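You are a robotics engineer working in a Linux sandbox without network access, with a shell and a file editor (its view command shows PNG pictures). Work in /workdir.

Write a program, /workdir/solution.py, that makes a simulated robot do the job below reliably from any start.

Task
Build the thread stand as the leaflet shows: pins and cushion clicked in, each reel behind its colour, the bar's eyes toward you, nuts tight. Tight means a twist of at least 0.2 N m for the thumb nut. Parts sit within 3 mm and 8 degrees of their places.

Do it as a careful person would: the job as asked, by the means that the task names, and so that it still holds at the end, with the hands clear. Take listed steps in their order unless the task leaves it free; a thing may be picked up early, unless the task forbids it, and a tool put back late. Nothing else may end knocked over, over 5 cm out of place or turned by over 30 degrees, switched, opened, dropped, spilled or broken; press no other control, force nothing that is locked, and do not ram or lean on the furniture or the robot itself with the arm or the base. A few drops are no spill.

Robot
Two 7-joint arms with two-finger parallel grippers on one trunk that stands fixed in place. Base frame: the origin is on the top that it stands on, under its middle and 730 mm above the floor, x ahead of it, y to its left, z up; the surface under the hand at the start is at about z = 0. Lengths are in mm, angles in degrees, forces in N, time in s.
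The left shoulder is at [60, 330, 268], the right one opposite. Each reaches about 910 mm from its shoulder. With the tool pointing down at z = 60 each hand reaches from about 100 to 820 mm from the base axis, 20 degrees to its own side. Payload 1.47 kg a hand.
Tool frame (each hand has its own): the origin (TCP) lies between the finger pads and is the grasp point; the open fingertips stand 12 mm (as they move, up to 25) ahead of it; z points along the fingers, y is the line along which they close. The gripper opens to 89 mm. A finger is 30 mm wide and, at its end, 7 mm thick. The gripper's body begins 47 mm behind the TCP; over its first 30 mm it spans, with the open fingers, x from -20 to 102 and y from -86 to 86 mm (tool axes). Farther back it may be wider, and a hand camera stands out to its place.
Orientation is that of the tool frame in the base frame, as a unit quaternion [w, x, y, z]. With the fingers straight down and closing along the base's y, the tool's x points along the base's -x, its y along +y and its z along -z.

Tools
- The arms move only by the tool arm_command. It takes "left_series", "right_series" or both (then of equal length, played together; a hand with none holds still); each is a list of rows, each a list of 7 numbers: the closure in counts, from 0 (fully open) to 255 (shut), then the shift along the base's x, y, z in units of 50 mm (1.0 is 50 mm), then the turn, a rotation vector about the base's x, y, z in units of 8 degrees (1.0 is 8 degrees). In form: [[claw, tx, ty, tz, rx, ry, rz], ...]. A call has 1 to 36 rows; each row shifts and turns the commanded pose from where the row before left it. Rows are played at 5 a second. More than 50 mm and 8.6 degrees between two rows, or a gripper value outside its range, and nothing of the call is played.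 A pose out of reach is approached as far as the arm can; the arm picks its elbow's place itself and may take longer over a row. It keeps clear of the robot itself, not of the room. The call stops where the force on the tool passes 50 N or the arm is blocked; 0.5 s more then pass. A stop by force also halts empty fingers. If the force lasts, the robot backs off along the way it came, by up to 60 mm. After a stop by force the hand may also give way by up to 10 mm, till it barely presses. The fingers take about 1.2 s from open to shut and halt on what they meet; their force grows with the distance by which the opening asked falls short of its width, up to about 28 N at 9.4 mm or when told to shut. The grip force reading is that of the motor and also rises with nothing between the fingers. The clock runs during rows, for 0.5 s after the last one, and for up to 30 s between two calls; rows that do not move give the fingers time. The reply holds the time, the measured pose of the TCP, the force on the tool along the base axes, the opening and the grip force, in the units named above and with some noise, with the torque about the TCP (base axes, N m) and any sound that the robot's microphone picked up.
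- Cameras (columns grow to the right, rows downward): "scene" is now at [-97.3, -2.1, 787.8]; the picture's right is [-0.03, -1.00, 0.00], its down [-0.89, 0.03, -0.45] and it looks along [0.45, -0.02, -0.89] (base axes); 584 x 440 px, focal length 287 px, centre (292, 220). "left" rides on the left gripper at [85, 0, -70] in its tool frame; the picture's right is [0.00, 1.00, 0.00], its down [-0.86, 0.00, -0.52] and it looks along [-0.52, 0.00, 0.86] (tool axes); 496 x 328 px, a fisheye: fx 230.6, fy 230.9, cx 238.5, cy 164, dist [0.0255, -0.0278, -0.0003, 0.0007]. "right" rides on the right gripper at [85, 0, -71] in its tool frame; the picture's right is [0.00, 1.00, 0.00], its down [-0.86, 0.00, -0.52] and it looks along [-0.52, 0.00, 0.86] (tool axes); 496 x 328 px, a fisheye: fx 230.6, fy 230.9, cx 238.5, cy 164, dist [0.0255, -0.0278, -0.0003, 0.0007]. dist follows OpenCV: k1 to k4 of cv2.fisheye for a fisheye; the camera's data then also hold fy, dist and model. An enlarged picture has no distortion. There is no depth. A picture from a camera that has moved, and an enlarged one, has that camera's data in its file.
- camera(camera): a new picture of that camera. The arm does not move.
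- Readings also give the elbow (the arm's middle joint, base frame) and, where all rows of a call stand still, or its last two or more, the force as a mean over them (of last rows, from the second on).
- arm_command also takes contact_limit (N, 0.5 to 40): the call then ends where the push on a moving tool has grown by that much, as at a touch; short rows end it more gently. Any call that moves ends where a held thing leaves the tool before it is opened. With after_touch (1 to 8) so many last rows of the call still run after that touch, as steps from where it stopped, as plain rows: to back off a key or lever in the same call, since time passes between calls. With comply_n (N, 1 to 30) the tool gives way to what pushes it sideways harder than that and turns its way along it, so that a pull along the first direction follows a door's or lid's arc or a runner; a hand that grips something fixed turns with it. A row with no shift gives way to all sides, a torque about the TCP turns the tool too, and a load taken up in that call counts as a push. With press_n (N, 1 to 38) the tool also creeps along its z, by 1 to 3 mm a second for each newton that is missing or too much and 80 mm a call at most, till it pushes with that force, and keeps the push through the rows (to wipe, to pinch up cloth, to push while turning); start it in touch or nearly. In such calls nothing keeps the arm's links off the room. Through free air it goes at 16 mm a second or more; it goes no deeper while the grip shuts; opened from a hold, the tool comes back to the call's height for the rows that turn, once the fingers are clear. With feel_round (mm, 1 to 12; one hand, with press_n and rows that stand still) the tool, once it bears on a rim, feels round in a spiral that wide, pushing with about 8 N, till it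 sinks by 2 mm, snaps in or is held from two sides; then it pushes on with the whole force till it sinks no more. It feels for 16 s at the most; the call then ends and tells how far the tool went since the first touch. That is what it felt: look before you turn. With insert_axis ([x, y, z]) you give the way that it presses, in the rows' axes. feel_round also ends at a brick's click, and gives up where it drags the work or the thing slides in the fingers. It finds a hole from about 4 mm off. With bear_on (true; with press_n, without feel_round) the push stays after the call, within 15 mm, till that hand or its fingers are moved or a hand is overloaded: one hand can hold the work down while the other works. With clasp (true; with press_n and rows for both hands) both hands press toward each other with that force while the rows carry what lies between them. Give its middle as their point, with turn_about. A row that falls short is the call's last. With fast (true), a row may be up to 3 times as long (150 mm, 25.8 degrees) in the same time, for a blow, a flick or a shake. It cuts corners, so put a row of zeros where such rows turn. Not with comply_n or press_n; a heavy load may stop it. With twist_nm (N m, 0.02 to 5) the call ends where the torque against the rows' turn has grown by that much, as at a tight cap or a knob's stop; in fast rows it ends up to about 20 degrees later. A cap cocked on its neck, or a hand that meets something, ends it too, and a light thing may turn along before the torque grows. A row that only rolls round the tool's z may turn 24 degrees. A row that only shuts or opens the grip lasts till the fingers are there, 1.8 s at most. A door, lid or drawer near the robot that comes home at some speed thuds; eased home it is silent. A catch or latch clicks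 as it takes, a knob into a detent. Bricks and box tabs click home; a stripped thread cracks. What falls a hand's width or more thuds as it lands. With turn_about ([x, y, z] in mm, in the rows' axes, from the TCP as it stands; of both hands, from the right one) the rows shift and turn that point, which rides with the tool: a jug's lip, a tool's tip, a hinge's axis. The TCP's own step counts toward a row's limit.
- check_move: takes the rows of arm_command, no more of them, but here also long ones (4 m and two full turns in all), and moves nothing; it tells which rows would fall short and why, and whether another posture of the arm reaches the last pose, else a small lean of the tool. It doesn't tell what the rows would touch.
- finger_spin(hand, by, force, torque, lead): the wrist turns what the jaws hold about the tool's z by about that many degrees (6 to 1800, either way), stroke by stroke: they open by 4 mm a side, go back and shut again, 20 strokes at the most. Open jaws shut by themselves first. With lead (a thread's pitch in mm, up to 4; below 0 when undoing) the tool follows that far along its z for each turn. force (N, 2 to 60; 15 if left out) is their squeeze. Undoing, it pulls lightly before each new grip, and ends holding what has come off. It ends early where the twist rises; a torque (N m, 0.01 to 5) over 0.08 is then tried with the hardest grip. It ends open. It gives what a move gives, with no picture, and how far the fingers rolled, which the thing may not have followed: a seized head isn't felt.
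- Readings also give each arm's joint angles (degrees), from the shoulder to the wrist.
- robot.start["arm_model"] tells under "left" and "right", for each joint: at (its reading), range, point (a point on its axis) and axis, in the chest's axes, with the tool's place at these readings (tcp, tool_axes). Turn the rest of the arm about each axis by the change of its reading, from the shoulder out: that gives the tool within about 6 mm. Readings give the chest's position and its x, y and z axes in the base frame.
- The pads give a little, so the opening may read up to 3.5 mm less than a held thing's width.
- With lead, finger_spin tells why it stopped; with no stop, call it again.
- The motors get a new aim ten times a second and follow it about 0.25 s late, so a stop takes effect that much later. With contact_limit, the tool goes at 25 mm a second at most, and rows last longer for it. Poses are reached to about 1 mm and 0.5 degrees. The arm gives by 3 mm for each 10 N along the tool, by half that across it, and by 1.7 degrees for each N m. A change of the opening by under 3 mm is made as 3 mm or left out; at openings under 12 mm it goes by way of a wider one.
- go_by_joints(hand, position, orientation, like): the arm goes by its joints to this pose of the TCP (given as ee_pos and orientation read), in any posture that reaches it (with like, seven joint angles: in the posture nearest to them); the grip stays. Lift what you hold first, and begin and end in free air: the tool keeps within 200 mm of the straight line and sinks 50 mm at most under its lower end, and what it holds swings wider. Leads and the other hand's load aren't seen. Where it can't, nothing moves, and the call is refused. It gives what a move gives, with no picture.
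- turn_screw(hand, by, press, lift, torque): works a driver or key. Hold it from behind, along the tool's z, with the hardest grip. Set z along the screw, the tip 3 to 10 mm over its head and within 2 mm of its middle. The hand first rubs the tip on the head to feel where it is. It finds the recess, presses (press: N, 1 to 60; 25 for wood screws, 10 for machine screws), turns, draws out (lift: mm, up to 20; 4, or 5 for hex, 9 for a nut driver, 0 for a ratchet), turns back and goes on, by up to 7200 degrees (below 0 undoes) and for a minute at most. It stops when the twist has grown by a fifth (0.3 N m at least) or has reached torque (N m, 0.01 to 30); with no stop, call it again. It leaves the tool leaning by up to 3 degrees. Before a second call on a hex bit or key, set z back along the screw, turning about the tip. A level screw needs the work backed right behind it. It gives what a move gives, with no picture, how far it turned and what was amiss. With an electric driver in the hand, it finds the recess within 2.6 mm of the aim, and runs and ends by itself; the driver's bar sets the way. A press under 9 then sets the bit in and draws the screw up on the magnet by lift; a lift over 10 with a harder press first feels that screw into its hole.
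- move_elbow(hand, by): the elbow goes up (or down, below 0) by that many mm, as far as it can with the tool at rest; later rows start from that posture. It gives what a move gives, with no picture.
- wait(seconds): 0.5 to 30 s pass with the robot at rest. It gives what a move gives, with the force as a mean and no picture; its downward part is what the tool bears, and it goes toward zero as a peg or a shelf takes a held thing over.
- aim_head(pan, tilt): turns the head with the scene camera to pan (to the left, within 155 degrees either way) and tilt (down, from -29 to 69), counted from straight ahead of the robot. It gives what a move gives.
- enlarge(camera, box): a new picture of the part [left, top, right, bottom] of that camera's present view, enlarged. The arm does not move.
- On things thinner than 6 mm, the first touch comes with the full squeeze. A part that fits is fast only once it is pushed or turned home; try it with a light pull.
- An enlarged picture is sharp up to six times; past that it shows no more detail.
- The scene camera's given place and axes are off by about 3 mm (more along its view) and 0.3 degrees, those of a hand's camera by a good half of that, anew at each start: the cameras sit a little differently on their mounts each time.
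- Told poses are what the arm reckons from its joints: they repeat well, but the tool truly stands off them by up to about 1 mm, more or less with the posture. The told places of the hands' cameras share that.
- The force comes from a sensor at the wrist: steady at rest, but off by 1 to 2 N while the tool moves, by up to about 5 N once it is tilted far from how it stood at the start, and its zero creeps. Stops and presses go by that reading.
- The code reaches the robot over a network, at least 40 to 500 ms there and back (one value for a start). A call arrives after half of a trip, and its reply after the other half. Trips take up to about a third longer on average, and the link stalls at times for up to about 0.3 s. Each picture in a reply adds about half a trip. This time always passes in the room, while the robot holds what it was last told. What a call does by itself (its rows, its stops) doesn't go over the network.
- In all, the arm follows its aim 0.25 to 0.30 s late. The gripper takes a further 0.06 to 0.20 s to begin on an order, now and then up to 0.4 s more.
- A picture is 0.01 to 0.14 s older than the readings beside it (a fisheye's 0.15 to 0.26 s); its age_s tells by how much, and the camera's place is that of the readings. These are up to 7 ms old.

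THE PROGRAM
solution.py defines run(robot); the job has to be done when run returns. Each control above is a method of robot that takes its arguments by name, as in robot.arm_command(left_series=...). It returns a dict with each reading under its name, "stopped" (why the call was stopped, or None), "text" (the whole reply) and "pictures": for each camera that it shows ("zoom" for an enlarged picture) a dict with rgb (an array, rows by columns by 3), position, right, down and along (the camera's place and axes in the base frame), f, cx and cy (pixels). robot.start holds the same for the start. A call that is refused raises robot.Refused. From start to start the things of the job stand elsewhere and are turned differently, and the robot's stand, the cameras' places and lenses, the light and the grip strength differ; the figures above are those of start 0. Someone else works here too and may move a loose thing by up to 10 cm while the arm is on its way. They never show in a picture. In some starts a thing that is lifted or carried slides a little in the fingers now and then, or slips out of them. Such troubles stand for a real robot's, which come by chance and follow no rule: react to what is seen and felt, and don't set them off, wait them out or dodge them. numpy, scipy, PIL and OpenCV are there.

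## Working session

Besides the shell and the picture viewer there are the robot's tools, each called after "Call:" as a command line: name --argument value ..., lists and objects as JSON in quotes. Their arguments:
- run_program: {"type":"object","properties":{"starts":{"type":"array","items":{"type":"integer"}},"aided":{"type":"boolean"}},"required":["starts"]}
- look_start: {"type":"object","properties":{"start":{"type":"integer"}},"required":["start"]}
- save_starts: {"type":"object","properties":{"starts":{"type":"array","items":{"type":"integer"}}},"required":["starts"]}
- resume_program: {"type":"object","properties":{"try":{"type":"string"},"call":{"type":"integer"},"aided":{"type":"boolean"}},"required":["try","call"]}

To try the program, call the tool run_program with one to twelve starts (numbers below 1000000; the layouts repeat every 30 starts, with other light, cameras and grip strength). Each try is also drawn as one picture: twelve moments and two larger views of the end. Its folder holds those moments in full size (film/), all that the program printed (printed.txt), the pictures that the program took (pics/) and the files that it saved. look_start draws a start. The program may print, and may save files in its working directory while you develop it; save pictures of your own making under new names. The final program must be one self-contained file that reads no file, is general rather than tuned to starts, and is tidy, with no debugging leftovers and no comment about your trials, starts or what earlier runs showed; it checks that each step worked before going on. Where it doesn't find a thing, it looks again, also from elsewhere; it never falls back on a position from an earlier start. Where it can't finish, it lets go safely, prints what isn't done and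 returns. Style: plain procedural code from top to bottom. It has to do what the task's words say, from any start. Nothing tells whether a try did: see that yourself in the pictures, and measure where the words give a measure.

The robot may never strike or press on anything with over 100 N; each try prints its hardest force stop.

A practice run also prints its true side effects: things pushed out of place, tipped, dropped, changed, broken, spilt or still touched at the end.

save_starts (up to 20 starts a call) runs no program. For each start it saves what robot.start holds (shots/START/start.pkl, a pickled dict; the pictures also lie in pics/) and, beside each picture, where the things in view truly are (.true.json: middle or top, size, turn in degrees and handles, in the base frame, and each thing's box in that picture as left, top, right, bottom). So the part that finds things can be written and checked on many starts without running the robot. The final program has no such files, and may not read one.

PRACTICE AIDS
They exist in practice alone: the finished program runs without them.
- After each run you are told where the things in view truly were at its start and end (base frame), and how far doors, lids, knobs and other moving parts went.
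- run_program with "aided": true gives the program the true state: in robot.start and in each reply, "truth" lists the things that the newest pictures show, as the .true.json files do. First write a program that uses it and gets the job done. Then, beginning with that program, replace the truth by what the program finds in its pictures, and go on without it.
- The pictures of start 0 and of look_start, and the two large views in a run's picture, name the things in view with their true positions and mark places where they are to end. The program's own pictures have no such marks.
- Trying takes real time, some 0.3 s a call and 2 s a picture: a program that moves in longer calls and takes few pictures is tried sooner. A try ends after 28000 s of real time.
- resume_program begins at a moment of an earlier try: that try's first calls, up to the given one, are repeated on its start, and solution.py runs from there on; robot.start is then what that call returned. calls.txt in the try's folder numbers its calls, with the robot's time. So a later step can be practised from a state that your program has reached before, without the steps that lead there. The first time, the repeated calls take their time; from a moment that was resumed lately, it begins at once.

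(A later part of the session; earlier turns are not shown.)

```bash
cd /workdir; cat src/d_see.py src/e_base.py
```

```text
# ---------------------------------------------------------------- seeing

def note_cameras():
    """Keep each camera's lens and where it sits: the scene camera in the room, the others on their tools."""
    state['cameras'] = {}
    for name, raw in state['reading']['pictures'].items():
        place, rot = tool_pose(name) if name in SIDE else (np.zeros(3), LEVEL)
        state['cameras'][name] = {
            'eye': (raw['position'] - place) @ rot, 'axes': rot.T @ np.array([raw['right'], raw['down'], raw['along']]).T,
            'f': raw['f'], 'centre': np.array([raw['cx'], raw['cy']]), 'size': np.array(raw['rgb'].shape[1::-1]),
            'error': np.zeros(6)}


def corrected(pic, error):
    """The picture with its camera shifted and turned in its own axes."""
    return dict(pic, eye=pic['eye'] + pic['axes'] @ error[:3], axes=pic['axes'] @ spin(error[3:]))


def look(name, points, margin):
    """An enlarged picture that holds these points and the margin round them, as far as the camera sees them."""
    camera = state['cameras'][name]
    place, rot = tool_pose(name) if name in SIDE else (np.zeros(3), LEVEL)
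    seen = ((np.atleast_2d(points) - place) @ rot - camera['eye']) @ camera['axes']
    seen = (seen[:, None] + margin * np.array([[1, 0, 0], [-1, 0, 0], [0, 1, 0], [0, -1, 0]])).reshape(-1, 3)
    off = np.hypot(seen[:, 0], seen[:, 1]) + 1e-9
    scale = np.arctan2(off, seen[:, 2]) / off if name in SIDE else 1 / seen[:, 2]
    pixels = camera['centre'] + camera['f'] * seen[:, :2] * scale[:, None]
    low, high = np.clip(pixels.min(0), 0, camera['size'] - 30), np.clip(pixels.max(0), 30, camera['size'])
    raw = call('enlarge', camera=name, box=[int(v) for v in (*low, *high)])['pictures']['zoom']
    return corrected({'rgb': raw['rgb'].astype(np.float32), 'eye': place + rot @ camera['eye'], 'axes': rot @ camera['axes'],
                      'f': raw['f'], 'centre': np.array([raw['cx'], raw['cy']], float), 'camera': name, 'fields': {},
                      'fingers': (place, rot, finger_gap(name)) if name in SIDE else None}, camera['error'])


def project(pic, points):
    seen = (points - pic['eye']) @ pic['axes']
    return pic['centre'] + pic['f'] * seen[..., :2] / np.maximum(seen[..., 2:], 1.0)


def in_view(pic, pixels):
    return ((pixels > 3) & (pixels < np.array(pic['rgb'].shape[1::-1]) - 3)).all(-1)


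def open_outline(pic, kind, place, rot):
    """A thing's outline without what the fingers of the camera's own hand hide or touch."""
    points, tangents = outline(kind, place, rot, pic['eye'])
    seen = np.ones(len(points), bool)
    if pic['fingers']:
        tcp, axes, gap = pic['fingers']
        eye, ends = (pic['eye'] - tcp) @ axes, (points - tcp) @ axes
        for x in (15, 5, -5, -15):
            share = np.minimum((eye[0] - x) / np.maximum(eye[0] - ends[:, 0], 1e-3), 1)
            across, y, z = (eye + share[:, None] * (ends - eye)).T
            out = np.abs(y) - gap / 2
            seen &= ((across > 15.5) | (z > TIP) | (out < np.interp(z, [-30, -19, -18], [10, 3, -0.5]))
                     | (out > np.interp(z, [-40, -16, 6, 7], [45, 13, 13, 7])))
    return (points[seen], tangents[seen]) if seen.sum() > 5 else (points, tangents)


def sample(image, pixels):
    """The image's values at these pixels, zero outside it."""
    grid = (pixels.astype(np.float32) - 0.5).reshape(-1, pixels.shape[-2], 2)
    return cv2.remap(image, grid, None, cv2.INTER_LINEAR).reshape(pixels.shape[:-1] + image.shape[2:])


def gradients(pic, blur):
    """The colour structure tensor: xx, yy and xy."""
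    smooth = cv2.GaussianBlur(np.log(pic['rgb'] + 15), (0, 0), blur)
    gx, gy = cv2.Sobel(smooth, -1, 1, 0), cv2.Sobel(smooth, -1, 0, 1)
    return (gx * gx).sum(2), (gy * gy).sum(2), (gx * gy).sum(2)


def edge_response(pic, blur, pixels, normals):
    """How clearly the picture shows edges with these normals at these pixels: 1 at best, below 0 across them."""
    if blur not in pic['fields']:
        xx, yy, xy = gradients(pic, blur)
        noise = 3 * np.percentile(xx + yy, 35) + (0.06 / blur) ** 2
        around = 0.35 * (xx + yy) + 0.65 * cv2.GaussianBlur(xx + yy, (0, 0), 2.0 * blur) + noise
        pic['fields'][blur] = (np.dstack([xx - yy, 2 * xy]) / (1.6 * around[..., None])).astype(np.float32)
    field, (nx, ny) = sample(pic['fields'][blur], pixels), normals.T
    return field[..., 0] * (nx * nx - ny * ny) + field[..., 1] * 2 * nx * ny


def edge_pixels(pic, points, tangents):
    """The pixels of edge points, and the normals of the edges there."""
    pixels = project(pic, points)
    along = project(pic, points + 0.1 * tangents) - pixels
    return pixels, along[:, ::-1] * [1, -1] / (np.linalg.norm(along, axis=1, keepdims=True) + 1e-9)


def edge_matches(pic, kind, place, rot, reach):
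    """The thing's edge points in its own frame; for each, the best edge within reach, its normal and a weight."""
    points, tangents = open_outline(pic, kind, place, rot)
    pixels, normals = edge_pixels(pic, points, tangents)
    steps = np.arange(-reach, reach + 0.1, 0.25)[:, None]
    response = np.maximum(edge_response(pic, 1.0, pixels + steps[..., None] * normals, normals), 1e-3)
    best = (response * (1 - 0.5 * (steps / reach) ** 2)).argmax(0)
    mass = (np.abs(steps - steps[best, 0]) <= 1.25) * response ** 2
    weight = 2 * np.clip(response[best, np.arange(len(best))] - 0.15, 0, 0.5) * in_view(pic, pixels)
    return (points - place) @ rot, pixels + ((mass * steps).sum(0) / mass.sum(0))[:, None] * normals, normals, weight


def edge_misfit(pic, place, rot, matches):
    points, pixels, normals, weight = matches
    return weight * ((project(pic, place + points @ rot.T) - pixels) * normals).sum(1)


def likeness(pic, kind, place, rot):
    """The share of a thing's outline that the picture shows; much of it may be hidden only if it is large or held."""
    pixels, normals = edge_pixels(pic, *open_outline(pic, kind, place, rot))
    found = np.clip(edge_response(pic, 1.0, pixels, normals) / 0.8, -0.3, 1)[in_view(pic, pixels)]
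    share = 0.33 if pic.get('holding') or 'wire' in SHAPES[kind] else 0.8
    return float(found.sum() / max(len(found), min(150, share * len(outline(kind, place, rot, pic['eye'])[0]))))


def fit(pic, kind, place, rot, slack, frame=LEVEL, reaches=(4, 3, 2, 2)):
    """Pull a thing's pose onto the edges; slack is how far it may be off along and about the axes of frame."""
    def moved(change):
        return place + frame @ (change * slack)[:3], spin(frame @ (change * slack)[3:]) @ rot

    def misfit(change):
        off = edge_misfit(pic, *moved(change), matches)
        return np.concatenate([off / (1 + (off / (0.15 * reach)) ** 2) ** 0.25, change])

    change = np.zeros(6)
    for reach in reaches:
        matches = edge_matches(pic, kind, *moved(change), reach)
        change = least_squares(misfit, change, max_nfev=10).x
    place, rot = moved(change)
    return {'kind': kind, 'place': place, 'rot': rot, 'score': likeness(pic, kind, place, rot)}


def scan(pic, kind, rot, places, step):
    """The rough likeness of a thing at each of some places that lie close together, a step apart."""
    middle = places.mean(0)
    points, tangents = open_outline(pic, kind, middle, rot)
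    thinned = slice(None, None, max(1, len(points) // (200 if 'wire' in SHAPES[kind] else 70)))
    points, tangents = points[thinned], tangents[thinned]
    blur = max(1.0, round(0.5 * step * pic['f'] / np.linalg.norm(middle - pic['eye'])))
    pixels = project(pic, places[:, None] + (points - middle))
    return np.clip(edge_response(pic, blur, pixels, edge_pixels(pic, points, tangents)[1]), -0.3, 0.8).mean(1)


def search(pic, kind, poses, low, high, step, count):
    """The likeliest poses of a thing, one for each spot, in a patch of the table; poses are (height, rotation)."""
    grid = np.stack(np.meshgrid(np.arange(low[0], high[0], step), np.arange(low[1], high[1], step), [0.0]), -1)[:, :, 0]
    busy = edge_density(pic, grid + poses[0][0] * UP) > 0.1
    scores, which = np.zeros(busy.shape, np.float32), np.zeros(busy.shape, int)
    tiles = np.where(busy, ((grid - [*low, 0]) // 90) @ [1, 100, 0], -1)
    for tile in np.unique(tiles[busy]):
        cells = tiles == tile
        found = np.array([scan(pic, kind, rot, grid[cells] + height * UP, step) for height, rot in poses])
        scores[cells], which[cells] = found.max(0), found.argmax(0)
    peaks = np.argwhere((scores >= cv2.dilate(scores, np.ones((7, 7)))) & (scores > 0.1))
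    peaks = sorted(map(tuple, peaks), key=lambda cell: -scores[cell])[:count]
    return [(grid[cell] + poses[which[cell]][0] * UP, poses[which[cell]][1]) for cell in peaks]


def search_by_marks(pic, kind, mark, row, apart):
    """The likeliest level poses of a thing that has a row of round marks, from pairs of them so many apart."""
    spots = [place for place, _ in search(pic, mark, [(row[0][2], LEVEL)], *TABLE, 1.5, 30)]
    poses = []
    for a in spots:
        for b in spots:
            if abs(np.linalg.norm(b - a) - (row[apart][0] - row[0][0])) < 4:
                rot = spin(heading(b - a) * UP)
                poses += [(a - rot @ first, rot) for first in row[:-apart]]
    return sorted(poses, key=lambda pose: -scan(pic, kind, pose[1], pose[0][None], 4)[0])[:4]


def edge_density(pic, points):
    """Near 0 where the picture is plain round these points, and near 1 where an edge passes within 12 mm."""
    xx, yy, _ = gradients(pic, 1.0)
    width = int(24 * pic['f'] / np.linalg.norm(points.reshape(-1, 3).mean(0) - pic['eye'])) | 1
    edges = (xx + yy > 12 * np.percentile(xx + yy, 35)).astype(np.float32)
    return sample(cv2.dilate(edges, np.ones((width, width))), project(pic, points))


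def tint(pic, points):
    """The colour at these points whatever the brightness: red against green, and yellow against blue."""
    red, green, blue = np.log(np.median(sample(pic['rgb'], project(pic, points)), axis=0) + 15)
    return np.array([red - green, (red + green) / 2 - blue])


def skin_tint(pic, thing):
    shape = SHAPES[thing['kind']]
    points = ring(shape['skin'][0], (0, 0, shape['skin'][1]))[:, :3]
    if 'profile' in shape:
        seen = unhidden(shape, points, (pic['eye'] - thing['place']) @ thing['rot'])
        points = points[seen] if seen.any() else points
    return tint(pic, thing['place'] + points @ thing['rot'].T)


# ---------------------------------------------------------------- the base

def table_pictures():
    """The table in three enlargements of the scene camera, with the hands aside."""
    park(*SIDE)
    return [look('scene', [(x, y + dy, 0) for x in (110, 580) for dy in (-220, 220)], 0) for y in (340, 0, -340)]


def find_base(pics):
    """Find the base anywhere on the table by its row of dots. True if it was found."""
    found = [fit(pic, 'base', place, rot, [3, 3, 0.3, 0, 0, 3])
             for pic in pics for place, rot in search_by_marks(pic, 'base', 'dot', DOTS, 2)]
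    best = max(found, key=lambda thing: thing['score'], default={'score': 0})
    if best['score'] > 0.35:
        state['base'] = best['place'], best['rot']
    return best['score'] > 0.35


def base_in(pic, slack):
    """The base as a picture shows it, about where it was last seen; None if it is not there."""
    place, rot = state['base']
    guesses = [(place, rot)] + search(pic, 'base', [(0, rot)], place[:2] - 18, place[:2] + 18, 1.5, 2)
    best = max((fit(pic, 'base', *guess, slack, reaches=(8, 5, 3, 2)) for guess in guesses), key=lambda thing: thing['score'])
    return best if best['score'] > 0.45 else None


def free_room(pics):
    """A grid on the table, and how far each of its points is from the edges that things other than the base make."""
    grid = np.stack(np.meshgrid(np.arange(0.0, 600, 2), np.arange(-500.0, 500, 2), [0.0]), -1)[:, :, 0]
    taken = np.zeros(grid.shape[:2], bool)
    for pic in pics:
        xx, yy, _ = gradients(pic, 1.0)
        edges = (xx + yy > 0.5).astype(np.uint8)
        cv2.fillConvexPoly(edges, cv2.convexHull(project(pic, on_base(
            np.vstack([CORNERS * [1.05, 1.1, 1], CORNERS * [1.05, 1.1, 0]]))).astype(np.int32)), 0)
        for foot in on_base(POST_FEET):
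            cv2.line(edges, *project(pic, foot + [[0, 0, 0], [0, 0, 115]]).astype(int).tolist(), 0, 30)
        taken |= sample(edges, project(pic, grid)) > 0
    taken[grid[..., 0] < 160] = False
    return grid, 2 * cv2.distanceTransform((~taken).astype(np.uint8), cv2.DIST_L2, 5)


def turning_spot(pics):
    """The nearest spot where the base has room to turn."""
    grid, room = free_room(pics)
    away = np.linalg.norm(grid - state['base'][0], axis=2)
    merit = np.where((grid[..., 0] >= 220) & (away < 160), np.minimum(room, 170) - 0.05 * away, -1000)
    return grid[np.unravel_index(merit.argmax(), merit.shape)]


def slide_base(spot, angle):
    """Take the base by its posts with both hands, slide it to the spot and turn it there."""
    place, rot = state['base']
    posts = sorted((POST_FEET + 76 * UP) @ rot.T, key=lambda post: -(spin(angle / 2 * UP) @ post)[1])
    posts = dict(zip(('left', 'right'), posts))
    yaws = {hand: min(heading(rot[:, 1]), heading(-rot[:, 1]),
                      key=lambda yaw: wrist_strain(hand, spot + spin(angle / 2 * UP) @ post, yaw + angle / 2))
            for hand, post in posts.items()}
    set_gap(45, *SIDE)
    if (all(travel(hand, place + posts[hand] + 75 * UP, yaws[hand]) for hand in SIDE)
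            and play({hand: rows_to(hand, place + posts[hand]) for hand in SIDE}, contact_limit=6)):
        set_gap(0, *SIDE)
        if all(9 < finger_gap(hand) < 16 for hand in SIDE):
            count = int(np.linalg.norm(spot - place) / 8) + 1
            series = {hand: rows_to(hand, spot + posts[hand], count=count) for hand in SIDE}
            for share in np.linspace(0, angle, int(abs(angle) / 4) + 2)[1:]:
                for hand in SIDE:
                    series[hand] += rows_to(hand, spot + spin(share * UP) @ posts[hand], yaws[hand] + share, count=1)
            play(series)
        set_gap(45, *SIDE)
    play({hand: rows_to(hand, [*aims[hand]['place'][:2], TRAVEL]) for hand in SIDE})


def face_base():
    """Turn the base on the table till its dots face the robot. True if they do."""
    for _ in range(7):
        pics = table_pictures()
        if not find_base(pics):
            continue
        angle = wrap(-heading(state['base'][1][:, 1]))
        if abs(angle) < 12:
            return True
        slide_base(turning_spot(pics), angle if abs(angle) < 100 else angle / 2)
    return False


def learn_mount(name, pics, leeway, base_leeway):
    """Fit how a camera sits on its mount, together with the base's pose, to its pictures. True if they agree."""
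    place, rot = state['base']
    views = [(pic, base_in(pic, [5, 5, 3, 0.5, 0.5, 1])) for pic in pics]
    views = [(pic, edge_matches(pic, 'base', found['place'], found['rot'], 2)) for pic, found in views if found]

    def base_pose(values):
        return np.array([*(place[:2] + values[6:8]), 0]), spin(values[8] * UP) @ rot

    def misfit(values):
        return np.concatenate([edge_misfit(corrected(pic, values[:6]), *base_pose(values), matches)
                               for pic, matches in views] + [values / [*leeway, *base_leeway]])

    values = least_squares(misfit, least_squares(misfit, np.zeros(9)).x, loss='soft_l1').x
    if len(views) < 0.7 * len(pics) or np.abs(misfit(values)).mean() > 1 or np.abs(values[:6] / leeway).max() > 5:
        return False
    state['cameras'][name]['error'] = state['cameras'][name]['error'] + values[:6]
    state['base'] = base_pose(values)
    return True


def calibrate(name):
    """Calibrate a camera on the base: a hand's with the hand turned several ways, the scene camera after those."""
    if name == 'scene':
        return learn_mount(name, [look(name, on_base(CORNERS), 60)], [3, 3, 6, 0.3, 0.3, 0.3], [0.1, 0.1, 0.05])
    pics = []
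    for x, y, z, yaw in ((0, 10, 200, 10), (0, -25, 85, 0), (-20, -45, 185, 90), (0, -90, 185, 180), (20, -45, 185, 250)):
        if travel(name, on_base((-SIDE[name] * x, y, z)), SIDE[name] * yaw + heading(state['base'][1][:, 1]), 0, 185):
            pics.append(look(name, on_base(np.vstack([DOTS[1:5], HOLES[1:5]])), 25))
    park(name)
    return len(pics) > 3 and learn_mount(name, pics, [2, 2, 2, 0.2, 0.2, 0.2], [30, 30, 5])


def prepare_base():
    """Step 1: the base stands with its dots toward the robot, and the cameras agree on where it is."""
    waiting = ['left', 'right', 'scene']
    for _ in range(4):
        if not face_base():
            return False
        while waiting and calibrate(waiting[0]):
            waiting.pop(0)
        if not waiting:
            pic = look('scene', on_base(DOTS), 15)
            for seat, dot in zip([seat for seat in seats if seat['kind'] == 'reel'], DOTS):
                seat['tint'] = tint(pic, on_base(ring(3, dot)[:, :3]))
            return True
    return False
```

```bash
cd /workdir; cat src/f_find.py src/h_run.py; cat dev/trace.py dev/wrap.py dev/mk.sh dev/s.sh dev/l.sh dev/dv.py
```

```text
# ---------------------------------------------------------------- finding the parts

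def upright(thing):
    return thing['rot'][2, 2] > 0.85


def resting_poses(kind):
    """The heights and rotations in which a loose part may rest: standing, or lying in any direction."""
    standing, lying = {'pin': (44, 12), 'reel': (29, 22), 'thimble': (14, 13), 'cushion': (29, 24), 'nut': (14, 18)}[kind]
    return [(standing, LEVEL)], [(lying, spin(yaw * UP) @ spin([0, 90, 0])) for yaw in range(0, 360, 15)]


def fit_resting(pic, kind, place, rot, lift, reaches=(8, 5, 3, 2)):
    """Fit a part that rests on something; lift is how much its height is in doubt."""
    level = rot[2, 2] > 0.85
    thing = fit(pic, kind, place, rot, [3, 3, lift, 0, 0, 5 if kind == 'bar' or not level else 0], reaches=reaches)
    sight = (pic['eye'] - thing['place']) @ thing['rot']
    return dict(thing, camera=pic['camera'], tint=skin_tint(pic, thing), end_on=np.hypot(*sight[:2]) < 0.27 * abs(sight[2]))


def fit_near(pic, thing, reach, lift):
    """The best fit of a part within reach of where it was last seen; the bar and a lying part also end for end."""
    kind, place = thing['kind'], thing['place']
    turns = (-2, 0, 2) if kind == 'bar' else (0,) if upright(thing) else (-14, -7, 0, 7, 14)
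    poses = [(place[2], spin(turn * UP) @ thing['rot']) for turn in turns]
    guesses = search(pic, kind, poses, place[:2] - reach, place[:2] + reach, 1, 3) + [(place, thing['rot'])]
    if len(turns) > 1:
        guesses += [(place, spin(180 * UP) @ rot) for place, rot in guesses]
    return max((fit_resting(pic, kind, *guess, lift) for guess in guesses), key=lambda found: found['score'])


def fit_any_way(pic, thing):
    """The best fit of a part in a close picture; if that is poor, it may lie though it seemed to stand, or the reverse."""
    kind, place = thing['kind'], thing['place']
    found = fit_near(pic, thing, 20, 3)
    if found['score'] > 0.6 or kind == 'bar':
        return found
    guesses = search(pic, kind, resting_poses(kind)[int(upright(thing))], place[:2] - 25, place[:2] + 25, 1.5, 3)
    others = [fit_resting(pic, kind, *guess, 3) for guess in guesses]
    return max([found] + [other for other in others if other['score'] > 0.6], key=lambda find: find['score'])


def merit_of(find):
    """A find's likeness, less something for each time that a close look found nothing there."""
    return find['score'] - 0.15 * sum(np.linalg.norm((find['place'] - spot)[:2]) < 15 for spot in state['missed'])


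def plausible(thing):
    """Whether a find has its kind's colour and is not a part that is already in its place."""
    red, yellow = thing['tint']
    coloured = {'pin': yellow < 0.55, 'thimble': yellow < 0.55, 'cushion': red > 0.45 > yellow - 0.2,
                'nut': yellow > 0.65, 'reel': not thing['end_on'], 'bar': True}[thing['kind']]
    return coloured and all(np.linalg.norm((on_base(seat['at']) - thing['place'])[:2]) > 9 for seat in seats
                            if seat['done'] and seat['kind'] != 'bar' or seat['done'] and thing['kind'] == 'bar')


def find_parts(pics, kind, poses, wanted):
    """Up to so many parts of a kind; a find that is not clear is looked at again in a closer picture."""
    finds = []
    for pic in pics:
        guesses = (search_by_marks(pic, 'bar', 'hole', np.array([(-115, 0, 26), (115, 0, 26)]), 1) if kind == 'bar'
                   else search(pic, kind, poses, *TABLE, 2, wanted + 8))
        finds += [fit_resting(pic, kind, place + 20 * UP * (kind == 'bar'), rot, 0, (3, 2)) for place, rot in guesses]
    found, tried = [], []
    for thing in sorted(filter(plausible, finds), key=merit_of, reverse=True):
        if len(found) == wanted or len(tried) > wanted + 4 or thing['score'] < 0.35:
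            break
        if (any(np.linalg.norm((thing['place'] - other['place'])[:2]) < 15 for other in found + things)
                or any(np.linalg.norm(thing['place'] - other['place']) < 15 and thing['camera'] == other['camera']
                       for other in tried)):
            continue
        tried.append(thing)
        if thing['score'] < 0.72:
            thing = fit_near(look(thing['camera'], thing['place'], 140 if kind == 'bar' else 45), thing, 5, 0)
        if merit_of(thing) > (0.4 if kind == 'bar' else 0.58) and plausible(thing):
            found.append(thing)
    return found


def survey():
    """Look over the table from the head and from both hands for the parts that are not yet in their places."""
    pics = table_pictures()
    if not find_base(pics):
        return False
    state['room'] = free_room(pics)
    pics += [look(hand, [(x, SIDE[hand] * y, 20) for x in (170, 490) for y in (200, 440)], 0) for hand in SIDE]
    things.clear()
    for kind in ('bar', 'reel', 'cushion', 'nut', 'pin', 'thimble'):
        for poses in [None] if kind == 'bar' else resting_poses(kind):
            wanted = (sum(seat['kind'] == kind and not seat['done'] for seat in seats)
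                      - sum(thing['kind'] == kind for thing in things))
            if wanted:
                things.extend(find_parts(pics, kind, poses, wanted))
    return True


def part_for(seat):
    """The loose part that belongs in a seat: a reel by its colour, else the nearest upright one."""
    loose = [thing for thing in things if thing['kind'] == seat['kind']]
    if seat['kind'] != 'reel':
        return max(loose, key=lambda thing: (upright(thing), -thing['place'][0]), default=None)
    free = [other for other in seats if other['kind'] == 'reel' and not other['done']]
    unlike = np.array([[np.linalg.norm(other['tint'] - thing['tint']) for other in free] for thing in loose])
    pairs = zip(*linear_sum_assignment(unlike.reshape(len(loose), len(free)) ** 2))
    return next((loose[k] for k, n in pairs if free[n] is seat), None)


# ---------------------------------------------------------------- the job

def fill(seat):
    """Fetch the part for a seat and put it there; after any trouble, look over the table again. True if it sits."""
    state.update(balked=[], missed=[])
    for attempt in range(8):
        if (attempt or part_for(seat) is None) and not survey():
            continue
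        thing = part_for(seat)
        if thing is None:
            continue
        hand = 'left' if thing['place'][1] > 0 else 'right'
        park(*(other for other in SIDE if other != hand))
        if not pick(hand, thing):
            continue
        if not upright(thing):
            stand_up(hand, thing['kind'])
        elif place_part(hand, seat):
            return True
    return False


def run(robot):
    state.update(robot=robot, reading=robot.start, clicked=False)
    things.clear()
    seats[:] = [{'kind': kind, 'at': at, 'done': False} for kind, part in PARTS.items() for at in part['seats']]
    for hand in SIDE:
        aims[hand] = {'claw': 0.0}
        take_aim(hand)
    note_cameras()
    if unfold_arms() and prepare_base():
        for seat in seats:
            seat['done'] = fill(seat)
            if not seat['done']:
                break
    park(*SIDE)
    missing = [seat['kind'] for seat in seats if not seat['done']]
    print('Not done: ' + ', '.join(missing) if missing else 'The thread stand is built.')


# ---- practice tracing
def _t(t): return f"{t['kind']} {t['place']} tilt {np.degrees(np.arccos(np.clip(t['rot'][2,2],-1,1))):.1f} yaw {heading(t['rot'][:,0] if t['rot'][2,2]>.85 else t['rot'][:,2]):.1f} sc {t['score']:.2f} {t.get('camera','')[:1]} {'' if t.get('tint') is None else np.round(t["tint"].astype(float),2).tolist()}"
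_NAME = {'pin': 'reel pin', 'reel': 'cotton reel', 'cushion': 'pin cushion', 'thimble': 'thimble', 'nut': 'thumb nut', 'bar': 'guide bar', 'base': 'thread stand base'}
def _near(kind, p):
    T = _truth(_NAME[kind])
    return min(T, key=lambda t: np.linalg.norm(t[0] - p)) if T else None
def _wrapf(name, after):
    f = globals()[name]
    def _g(*a, **k):
        r = f(*a, **k)
        try: after(r, *a, **k)
        except Exception as e: _log('trace error', name, repr(e))
        return r
    globals()[name] = _g
_wrapf('fit_near', lambda r, pic, t, *a: _log('    near', _t(r), 'was', t['place'], f"{t['score']:.2f}", 'T', _near(t['kind'], r['place'])))
_wrapf('base_in', lambda r, *a: _log('    base_in', r and _t(r), 'T', _truth(_NAME['base'])))
_wrapf('find_base', lambda r, *a: _log('    find_base', r, state.get('base', [0])[0], 'T', _truth(_NAME['base'])))
_wrapf('learn_mount', lambda r, n, *a: _log('    mount', n, r, state['cameras'][n]['error'].round(2).tolist(), state['base'][0]))
_wrapf('survey', lambda r: [_log('    S', _t(t)) for t in things])
def _held(r, hand, kind, knocked):
    p, R = tool_pose(hand); o, T = state['held']
    _log('    held', r, kind, 'off', o, 'tilt', f"{np.degrees(np.arctan2(T[0, 2], -T[2, 2])):.1f}", f"lean {aims[hand]['lean']:.1f} sc {_D.get('best', 0):.2f}", 'Toff', (_near(kind, p + R @ o) or [p])[0] @ R - p @ R, 'Ttilt', (_near(kind, p + R @ o) or [0, 0, None])[2]); _D['best'] = 0
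_wrapf('measure_held', _held)
def _fit(r, *a, **k):
    _D['last'] = r
    if r['kind'] != 'base' and len(a) > 5: _D['best'] = max(_D.get('best', 0), r['score'])
_wrapf('fit', _fit)
_wrapf('sits', lambda r, hand, seat: _log('    sits', r, _t(_D['last']), 'd', _D['last']['place'] - on_base(seat['at']), 'T', _near(seat['kind'], on_base(seat['at']))))
_wrapf('insert', lambda r, hand, seat: _log('    insert', r, seat['kind'], f"short {held_middle(hand)[2] - seat['at'][2]:.1f} click {state['clicked']}"))
_wrapf('pick', lambda r, hand, t: _log('    pick', r, t['kind']))
def _fill(r, seat):
    _log('=== fill', r, seat['kind'], seat['at'], 'call', _D['n'])
    _pk.dump(({k: v for k, v in state.items() if k not in ('robot', 'reading')}, aims, things, [dict(s, done=s['done'] or (s is seat and r)) for s in seats], _D['n'], _D['pics']), open(f"state{_D['n']:04d}.pkl", 'wb'))
_wrapf('fill', _fill)


# ================= practice wrapper (never part of the final program)
import pickle as _pk, time as _tm, traceback as _tb
np.set_printoptions(precision=1, suppress=True, linewidth=220)
_L = open('log.txt', 'w'); _D = {'n': 0, 'pics': 0, 'truth': None}
def _log(*a): print(*a, file=_L, flush=True)
def _truth(name): return [(np.array(t['centre'], float), t['yaw'], t['tilt']) for t in (_D['truth'] or []) if t['name'] == name]
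_call0 = call
def call(control, **a):
    import inspect
    who = '<'.join(f.function for f in inspect.stack(0)[1:5] if f.function not in ('play', 'move', 'run', '_run0', 'look', '<module>', '_look0', '<genexpr>', 'swing', 'fill') and not f.function.startswith('_'))
    try: r = _call0(control, **a)
    except Exception as e:
        _log('REFUSED', control, who, e); raise
    _D['n'] += 1
    if r.get('truth') is not None: _D['truth'] = r['truth']['things'] if isinstance(r['truth'], dict) else r['truth']
    hs = [h for h in SIDE if h + '_series' in a or a.get('hand') == h]
    ex = [l for l in r['text'].split('\n') if not l.startswith(('left_', 'right_', 'time_s', 'chest', 'head', 'left joints allow', 'right joints allow', 'stopped', 'truth', 'picture', 'hardest press', 'stops so far'))]
    s = f"{_D['n']:3d} {state['reading']['time_s']:6.1f} {control[:3]} {who}"
    if control == 'enlarge': s += f" {a['camera']} p{_D['pics']:03d}"; ex = []
    for h in hs:
        p, R = tool_pose(h); J = r[h + '_joint angles']
        s += f" | {h[0]} {p} d{p - aims[h].get('place', p)} y{wrap(heading(R[:, 1]) - 90):.0f} g{r[h + '_finger_gap']} F{np.array(r[h + '_contact_force'])} J3 {J[2]:.0f} J7 {J[6]:.0f} E{np.array(r[h + '_elbow']).round().astype(int)}"
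    _log(s, (r.get('stopped') or '').split(';')[0].replace('the force on the tool changed by as much as was asked', 'touch')[:150], [e[:200] for e in ex] or '')
    return r
_look0 = look
def look(name, points, margin):
    pic = _look0(name, points, margin); pic['id'] = _D['pics']
    _pk.dump(dict(pic, rgb=pic['rgb'].astype(np.uint8), fields={}, name=name, truth=_D['truth'], tcp={h: tool_pose(h) for h in SIDE}, gap={h: finger_gap(h) for h in SIDE}, base=state.get('base'), error=state['cameras'][name]['error']), open(f"p{_D['pics']:03d}.pkl", 'wb'))
    _D['pics'] += 1
    return pic
_run0 = run
def run(robot):
    t0 = _tm.time()
    _D['truth'] = robot.start.get('truth')
    try: _run0(robot)
    except Exception: _tb.print_exc(file=_L); _L.flush(); print('EXC', _tb.format_exc()[-120:])
    _log('real', _tm.time() - t0, 'cpu', _tm.process_time())
#!/bin/bash
# mk.sh [dev file ...] : sources + optional practice files
cd /workdir; cat src/[a-z]_*.py "$@" > solution.py; python -c "import ast;ast.parse(open('solution.py').read())"; python -m pyflakes solution.py 2>/dev/null | head; wc -l solution.py
#!/bin/bash
# s.sh run : one-line summary of the steps
python - "$@" <<'P'
import sys,re,glob
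for pat in sys.argv[1:]:
  for d in sorted(glob.glob('/workdir/runs/'+pat), key=lambda d:int(d.split('start')[1])):
    out=[]; ev=''
    for l in open(d+'/log.txt'):
        if l.startswith('=== fill'):
            w=l.split(); out.append(f"{w[3][:2]}{'' if w[2]=='True' else '!FAIL'}@{w[-1]}{'['+ev+']' if ev else ''}"); ev=''
        elif l.startswith('REFUSED'): ev+='R'
        elif l.startswith('    pick False'): ev+='p'
        elif l.startswith('    insert False'): ev+='i'
        elif l.startswith('    sits False'): ev+='s'
        elif l.startswith('    held False'): ev+='h'
        elif l.startswith('    base_in None'): ev+='b'
        elif l.startswith('    find_base False'): ev+='F'
        elif l.startswith('    mount') and 'False' in l: ev+='M'
        elif l.startswith('Traceback'): ev+='EXC'
        elif l[0] in ' 0123456789' and not l.startswith('    '):
            if 'thud' in l: ev+='T'
            if 'blocked' in l or 'leant' in l: ev+='X'
            if 'out of reach' in l: ev+='O'
            if 'passed' in l or 'force limit' in l: ev+='N'
            if re.search(r'go_ travel<put_back', l): ev+='u'
            if re.search(r'arm press_home', l) and not ev.endswith('H'): ev+='H'
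            if re.search(r'go_ travel<stand_up', l): ev+='U'
            if re.search(r'no longer|has left|leaves|slipped', l): ev+='L'
    print(d.split('/')[-1], ' '.join(out), ev)
P
#!/bin/bash
# l.sh run from to : compact log
sed -n "$2,$3p" /workdir/runs/$1*/log.txt | sed -E 's/ J3 [-0-9]+ J7 [-0-9]+ E\[[^]]*\]//g; s/array//g; s/ +/ /g; s/\[ /[/g; s/stopped in row [0-9]+ \((left|right) hand\): //g' | cut -c1-${4:-190}
import sys,pickle,glob,time,numpy as np,cv2
for _f in sorted(glob.glob('/workdir/src/[a-z]_*.py')): exec(compile(open(_f).read(),_f,'exec'))
np.set_printoptions(precision=2,suppress=True,linewidth=170)
def conv(raw,c=None):
    A=np.array([raw['right'],raw['down'],raw['along']],float).T; e=np.array(raw['position'],float)
    if c is not None: e=e+A@c[:3]; A=A@spin(c[3:6])
    return dict(rgb=raw['rgb'].astype(np.float32),eye=e,axes=A,f=raw['f'],centre=np.array([raw['cx'],raw['cy']],float),fields={},fingers=None,camera='scene',tcp=raw.get('tcp'))
def load(n,c=None):
    p=pickle.load(open('/workdir/runs/'+n+'.pkl','rb'))
    if 'eye' not in p: return conv(p,c)
    p['rgb']=p['rgb'].astype(np.float32); n=p['name']; p.setdefault('camera',n); p.setdefault('fingers',(*p['tcp'][n],p['gap'][n]) if n in SIDE else None); return p
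def truth(pic,name): return [(np.array(t['centre'],float),t['yaw'],t['tilt']) for t in (pic['truth'] or []) if t['name']==name]
def draw(pic,items,scale=2,crop=True):
    im=cv2.resize(pic['rgb'][:,:,::-1].astype(np.uint8),None,fx=scale,fy=scale,interpolation=cv2.INTER_CUBIC); U=[]
    for t in items:
        u=project(pic,open_outline(pic,t['kind'],t['place'],t['rot'])[0])*scale; U.append(u)
        for a in u: cv2.circle(im,(int(a[0]),int(a[1])),1 if crop else 0,(255,255,0),-1)
    if crop and U:
        U=np.vstack(U); c=(U.min(0)+U.max(0))/2; w=min((U.max(0)-U.min(0)).max()/2*1.15+8,700)
        im=cv2.getRectSubPix(im,(int(2*w),int(2*w)),(int(c[0]),int(c[1])))
    return im
def mont(ims,name='o',cols=4,cell=450,texts=None):
    out=[]
    for i,im in enumerate(ims):
        s=cell/max(im.shape[:2]); im=cv2.resize(im,None,fx=s,fy=s,interpolation=cv2.INTER_AREA if s<1 else cv2.INTER_CUBIC)
        if texts: cv2.putText(im,texts[i],(3,13),0,0.45,(0,255,255),1)
        out.append(im)
    rows=[]
    for i in range(0,len(out),cols):
        H=max(m.shape[0] for m in out[i:i+cols]); row=np.zeros((H,cols*cell,3),np.uint8)
        for j,m in enumerate(out[i:i+cols]): row[:m.shape[0],j*cell:j*cell+m.shape[1]]=m
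        rows.append(row)
    cv2.imwrite('/workdir/pics/'+name+'.png',np.vstack(rows))
```

```bash
cd /workdir; cat src/g_hand.py
```

```text
# ---------------------------------------------------------------- room for the hand

def obstacles(without=None):
    """Points on the robot's own columns, on the base, on the parts that sit on it and on the loose parts."""
    place, rot = state['base']
    return np.vstack([ring(radius, (x, y, z), 12)[:, :3] for x, y, radius in COLUMNS for z in range(20, 400, 40)]
                     + [surface('base', place, rot)]
                     + [surface(seat['kind'], on_base(seat['at']), rot) for seat in seats if seat['done']]
                     + [surface(thing['kind'], thing['place'], thing['rot']) for thing in things if thing is not without])


def clearance(points, place, rot, gap):
    """How far these points stay from the fingers, their brackets, the gripper's body, the camera and the wrist."""
    x, y, z = ((points - place) @ rot).T
    boxes = [(-15, 15, gap / 2 + 7, TIP), (-15, 15, gap / 2 + 17, TIP - 22),
             (-20, 20, max(50, gap / 2 + 42), TIP - 59), (-20, 102, 50, -47), (-55, 102, 60, -90)]
    return min(np.max([back - x, x - front, np.abs(y) - side, z - end], axis=0).min() for back, front, side, end in boxes)


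def roomiest(hand, poses, gap, points):
    """Of these poses (place, yaw, lean), the one that leaves most room on the way down and suits the arm best."""
    def merit(pose):
        place, yaw, lean = pose
        rot = tool_rot(yaw, lean)
        roll = wrist_strain(hand, place, yaw)
        cramped = max(0, FOLDED - 8 - np.linalg.norm(from_shoulder(hand, place - WRIST * rot[:, 2])))
        balked = sum(max(0, 1 - abs(wrap(2 * (yaw - other))) / 90) + (abs(wrap(yaw - other)) < 40) for other in state['balked'])
        room = min(clearance(points, place + up * UP, rot, gap) for up in (0, 25, 50))
        return min(room, 9) - 0.01 * roll - 0.5 * max(roll - 135, 0) - 0.2 * abs(lean) - cramped - 5 * balked

    return max(poses, key=merit)


# ---------------------------------------------------------------- taking a part

def holds(hand, kind):
    return abs(finger_gap(hand) - PARTS[kind]['width'] + 1) < 3.2


def grip_pose(hand, thing, yaw):
    """The pose that takes an upright part with this yaw; near the shoulder it leans, so that the arm can fold to it."""
    way = from_shoulder(hand, thing['place'])
    outward = np.cos(np.radians(yaw + 180 - heading(way)))
    lean = float(np.clip(-max(0, FOLDED - np.linalg.norm(way)) / 4.6 / outward, -23, 8))
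    tips = thing['place'] + (PARTS[thing['kind']]['grip'] - TIP) * UP
    return tips - tool_rot(yaw, lean) @ [-0.3 * lean, 0, TIP], yaw, lean


def lying_grip(hand, thing):
    """The pose that takes a lying part with its top toward the camera, or the other way if the wrist can't turn so far."""
    part = PARTS[thing['kind']]
    yaw, lean = heading(-thing['rot'][:, 2]), 4 - 0.9 * part['width']
    if wrist_strain(hand, thing['place'], yaw) > 130:
        yaw, lean = yaw + 180, 0.0
    back = max(0, 18 - part['half'])
    depth = (part['width'] / 2 + 2 + (15 + back) * np.sin(np.radians(lean))) / np.cos(np.radians(lean))
    return thing['place'] - tool_rot(yaw, lean) @ [-back, 0, TIP - depth], yaw, lean


def best_grip(hand, thing):
    """The roomiest grip; for the bar, the one that leaves the wrist within its range at both ends of the way."""
    if not upright(thing):
        return lying_grip(hand, thing)
    if thing['kind'] != 'bar':
        poses = [grip_pose(hand, thing, yaw) for yaw in range(0, 360, 6)]
        return roomiest(hand, poses, PARTS[thing['kind']]['opening'], obstacles(thing))
    ends = (thing['place'], heading(thing['rot'][:, 0])), (state['base'][0], heading(state['base'][1][:, 0]))
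    flip = min((0, 180), key=lambda flip: max(wrist_strain(hand, place, yaw + flip) for place, yaw in ends))
    return grip_pose(hand, thing, ends[0][1] + flip)


def look_closely(hand, thing):
    """Hover over a part and find it in the hand's camera. The pose that takes it, or None if it is not there."""
    kind, part = thing['kind'], PARTS[thing['kind']]
    for _ in range(3):
        place, yaw, lean = best_grip(hand, thing)
        if not travel(hand, place + (part['half'] + TIP - part['grip'] + (65 if kind == 'bar' else 22)) * UP, yaw, lean):
            state['balked'].append(yaw)
            return None
        span = 115 * thing['rot'][:, 0] if kind == 'bar' else 0.6 * part['half'] * thing['rot'][:, 2]
        found = fit_any_way(look(hand, [thing['place'] - span, thing['place'] + span], 36), thing)
        if found['score'] < 0.4:
            state['missed'].append(thing['place'])
            return None
        moved = np.linalg.norm((found['place'] - thing['place'])[:2])
        thing.update(place=found['place'], rot=found['rot'])
        pose = grip_pose(hand, thing, yaw) if upright(thing) and kind != 'bar' else best_grip(hand, thing)
        if moved < 8 and abs(wrap(pose[1] - yaw)) < 20:
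            return pose
    return None


def pick(hand, thing):
    """Take a part and lift it. True if the hand holds it."""
    kind, part = thing['kind'], PARTS[thing['kind']]
    set_gap(part['opening'], hand)
    pose = look_closely(hand, thing)
    if pose is None:
        return False
    place, yaw, lean = pose
    move(hand, place + (part['half'] + TIP - part['grip'] + 10) * UP, yaw, lean)
    settle(hand)
    if not move(hand, place, contact_limit=4):
        if tool_pose(hand)[0][2] > place[2] + 6.5:
            state['balked'].append(yaw)
            return False
        move(hand, aims[hand]['place'] + UP)
    set_gap(0, hand)
    place, rot = tool_pose(hand)
    state['held'] = (thing['place'] - place) @ rot * [1, 0, 1], rot.T @ thing['rot']
    state['taken'] = place, yaw, lean
    if holds(hand, kind) and move(hand, aims[hand]['place'] + 14 * UP, contact_limit=8) and holds(hand, kind):
        things[:] = [other for other in things if other is not thing]
        return True
    state['balked'].append(yaw)
    set_gap(part['opening'], hand)
    return False


def put_back(hand, kind):
    """Set a held part down where it was taken; if the arm does not get there, lower it where it is."""
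    place, yaw, lean = state['taken']
    if not any(travel(hand, place + 40 * UP, yaw, lean) for _ in range(2)):
        place = np.array([*aims[hand]['place'][:2], TIP])
    move(hand, place - 2 * UP, contact_limit=3)
    set_gap(PARTS[kind]['opening'], hand)


def clear_spot(hand):
    """A clear spot on the table near the base, with a clear way from the shoulder for a hand that lies low."""
    grid, room = state['room']
    points = obstacles()[::3, :2]

    def merit(spot):
        way = from_shoulder(hand, spot)
        path = spot[:2] - np.outer([0, 50, 100, 150, 200], way / np.linalg.norm(way))
        rows, columns = np.clip((path - grid[0, 0, :2])[:, ::-1] // 2, 0, np.array(room.shape) - 1).astype(int).T
        free = min(room[rows, columns].min() + 15, np.linalg.norm(points - path[:, None], axis=2).min() - 15, 70)
        return free - 0.03 * np.linalg.norm(spot - state['base'][0])

    return max((spot for spot in grid[::8, 60::8].reshape(-1, 3) if 470 < np.linalg.norm(from_shoulder(hand, spot)) < 640),
               key=merit)


def stand_up(hand, kind):
    """Stand a part that was taken lying on a clear spot; if it is held the wrong way for that, lay it there turned."""
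    offset, turn = state['held']
    spot = clear_spot(hand)
    yaw = heading(from_shoulder(hand, spot)) + 180
    yaw, lean = (yaw, 63.0) if turn[0, 2] > 0 else (yaw + 100 * SIDE[hand], 0.0)
    rot = tool_rot(yaw, lean)
    place = spot - rot @ offset - surface(kind, np.zeros(3), rot @ turn)[:, 2].min() * UP
    if not (travel(hand, place + 150 * UP, yaw, aims[hand]['lean']) and move(hand, place + 25 * UP, yaw, lean)):
        return put_back(hand, kind)
    move(hand, place - 4 * UP, contact_limit=2)
    set_gap(PARTS[kind]['opening'] + 8, hand)
    move(hand, aims[hand]['place'] + 40 * UP, step=15)
    move(hand, place + 170 * UP, yaw, 0.0)


# ---------------------------------------------------------------- placing a part

def held_in(pic, kind, offset, turn):
    """The likeliest pose of a held part in its hand's picture, if it may have slid down and tilted between the pads."""
    place, rot, _ = pic['fingers']
    guesses = []
    for tilt in (0, -5, 5, -11, 11, -18, 18):
        tilted = rot @ spin([0, tilt, 0]) @ turn
        for z in np.arange(max(offset[2] - 24, PARTS[kind]['grip'] - 12), TIP + PARTS[kind]['half'] - 6, 4):
            places = place + np.array([(x, 0, z + dz) for x in np.arange(-10, 10, 0.5) for dz in np.arange(0, 4, 0.5)]) @ rot.T
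            scores = scan(pic, kind, tilted, places, 0.5)
            guesses.append((scores.max() - 0.003 * abs(tilt), places[scores.argmax()], tilted))
    guesses.sort(key=lambda guess: -guess[0])
    return max((fit(pic, kind, *guess[1:], [2, 0.2, 2, 0, 2, 0], rot, (10, 6, 4, 3, 2)) for guess in guesses[:6]),
               key=lambda found: found['score'])


def measure_held(hand, kind):
    """Find how the part sits between the fingers. It is taken to have slid or tilted only where the picture shows it."""
    place, rot = tool_pose(hand)
    offset, turn = state['held']
    half = PARTS[kind]['half']
    ends = [(-115, 0, 0), (90, 0, 0)] if kind == 'bar' else [(0, 0, -half), (0, 0, 0.7 * half)]
    pic = look(hand, place + (offset + np.array(ends) @ turn.T) @ rot.T, 28)
    stayed = fit(pic, kind, place + rot @ offset, rot @ turn, [1, 0.2, 1, 0, 0.2, 0.3 * (kind == 'bar')], rot, (16, 10, 6, 4, 3, 2))
    moved = held_in(pic, kind, offset, turn)
    best = moved if moved['score'] > max(0.42, stayed['score'] + 0.07) else stayed
    if best['score'] > 0.36:
        state['held'] = (best['place'] - place) @ rot, rot.T @ best['rot']


def measure_base(hand, seat):
    """Find the base in the hand's camera; if it is not about where it was, find it anew from the head and say so."""
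    found = base_in(look(hand, on_base(np.vstack([CORNERS * [0.8, 1, 1], seat['at']])), 10), [3, 3, 1.5, 0, 0, 1])
    if found is None:
        find_base(table_pictures())
        return False
    state['base'] = found['place'], found['rot']
    return True


def seated_pose(kind, middle, yaw):
    """The pose with about this yaw that puts the held part upright with its middle there."""
    offset, turn = state['held']
    lean = float(np.clip(np.degrees(np.arctan2(turn[0, 2], -turn[2, 2])), -28, 28))
    if kind == 'bar':
        yaw += wrap(heading(state['base'][1][:, 0]) - heading(tool_rot(yaw, lean) @ turn[:, 0]))
    half = PARTS[kind]['half']
    return middle - half * UP - tool_rot(yaw, lean) @ (offset - half * turn[:, 2]), yaw, lean


def bring(hand, seat, knocked):
    """Carry the part over its seat and line it up there by the hand's camera. True if it is lined up."""
    kind, part = seat['kind'], PARTS[seat['kind']]
    poses = [seated_pose(kind, on_base(seat['at']), yaw) for yaw in range(0, 360, 6)]
    place, yaw, lean = roomiest(hand, poses, part['opening'], obstacles())
    if not (travel(hand, place + (part['entry'] + 28) * UP, yaw, lean) and holds(hand, kind)
            and measure_base(hand, seat) and measure_held(hand, kind, knocked)):
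        state['balked'].append(yaw)
        return False
    place, yaw, lean = seated_pose(kind, on_base(seat['at']), aims[hand]['yaw'])
    move(hand, place + (part['entry'] + 4) * UP, yaw, lean, contact_limit=4)
    settle(hand)
    return holds(hand, kind)


def feel_in(hand, force):
    """Feel round for the hole and press."""
    call('arm_command', **{hand + '_series': still(hand, 3)}, press_n=force, feel_round=4, insert_axis=[0, 0, -1])
    take_aim(hand)


def held_middle(hand):
    place, rot = tool_pose(hand)
    return place + rot @ state['held'][0]


def insert(hand, seat):
    """Lower the part into its seat, and press it if it is one that clicks. True if it went in."""
    kind, part = seat['kind'], PARTS[seat['kind']]
    state['clicked'] = False
    move(hand, seated_pose(kind, on_base(seat['at']), aims[hand]['yaw'])[0] - 3 * UP, contact_limit=3)
    if kind in ('pin', 'cushion'):
        feel_in(hand, 28)
        return state['clicked'] or measure_held(hand, kind, True) and held_middle(hand)[2] - seat['at'][2] < 6
    if held_middle(hand)[2] - seat['at'][2] > part['entry'] - 2.2:
        feel_in(hand, 8)
    return held_middle(hand)[2] - seat['at'][2] < part['entry'] - 2.2


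def press_home(hand, seat):
    """Press a part that stands in its hole home with the shut fingers. True if it clicked or is as low as it belongs."""
    top = on_base(seat['at']) + (PARTS[seat['kind']]['half'] + TIP) * UP
    move(hand, top + 14 * UP, lean=0.0)
    set_gap(0, hand)
    move(hand, top - 2 * UP, contact_limit=3)
    call('arm_command', **{hand + '_series': still(hand, 8)}, press_n=30)
    take_aim(hand)
    home = state['clicked'] or aims[hand]['place'][2] < top[2] + 1
    move(hand, top + 20 * UP)
    set_gap(PARTS[seat['kind']]['opening'], hand)
    return home


def screw_down(hand):
    """Turn the nut till it is tight. True if the twist has risen to what was asked."""
    for _ in range(7):
        stopped = call('finger_spin', hand=hand, by=1800, force=20, torque=0.3, lead=1.0)['stopped']
        if stopped:
            break
    aims[hand]['claw'] = closure(finger_gap(hand))
    take_aim(hand)
    return 'torque asked' in str(stopped)


def sits(camera, seat):
    """Whether a camera shows the part in its seat."""
    kind, place = seat['kind'], on_base(seat['at'])
    half = PARTS[kind]['half']
    ends = on_base(POST_FEET + 95 * UP) if kind == 'bar' else [place - half * UP, place + half * UP]
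    thing = fit(look(camera, ends, 24), kind, place, state['base'][1], [1, 1, 2, 0, 0, 0.5 * (kind == 'bar')],
                reaches=(8, 5, 3, 2))
    return thing['score'] > 0.4 and np.linalg.norm(thing['place'] - place) < 3


def finish_seat(hand, seat):
    """Make a part that has entered its seat fast, let go and look at it. True if it sits."""
    kind, part = seat['kind'], PARTS[seat['kind']]
    fast = kind != 'nut' or screw_down(hand)
    set_gap(part['opening'], hand)
    rise(hand, seat['at'][2] + part['half'] + TIP + 20)
    if kind in ('pin', 'cushion') and not state['clicked']:
        fast = press_home(hand, seat)
    return fast and (sits(hand, seat) or park(hand) and sits('scene', seat))


def place_part(hand, seat):
    """Put the held part in its seat. True if it sits there."""
    knocked, state['balked'] = False, []
    for _ in range(4):
        if bring(hand, seat, knocked):
            if insert(hand, seat):
                return finish_seat(hand, seat)
            knocked = True
        if not holds(hand, seat['kind']):
            return False
    put_back(hand, seat['kind'])
    return False
```

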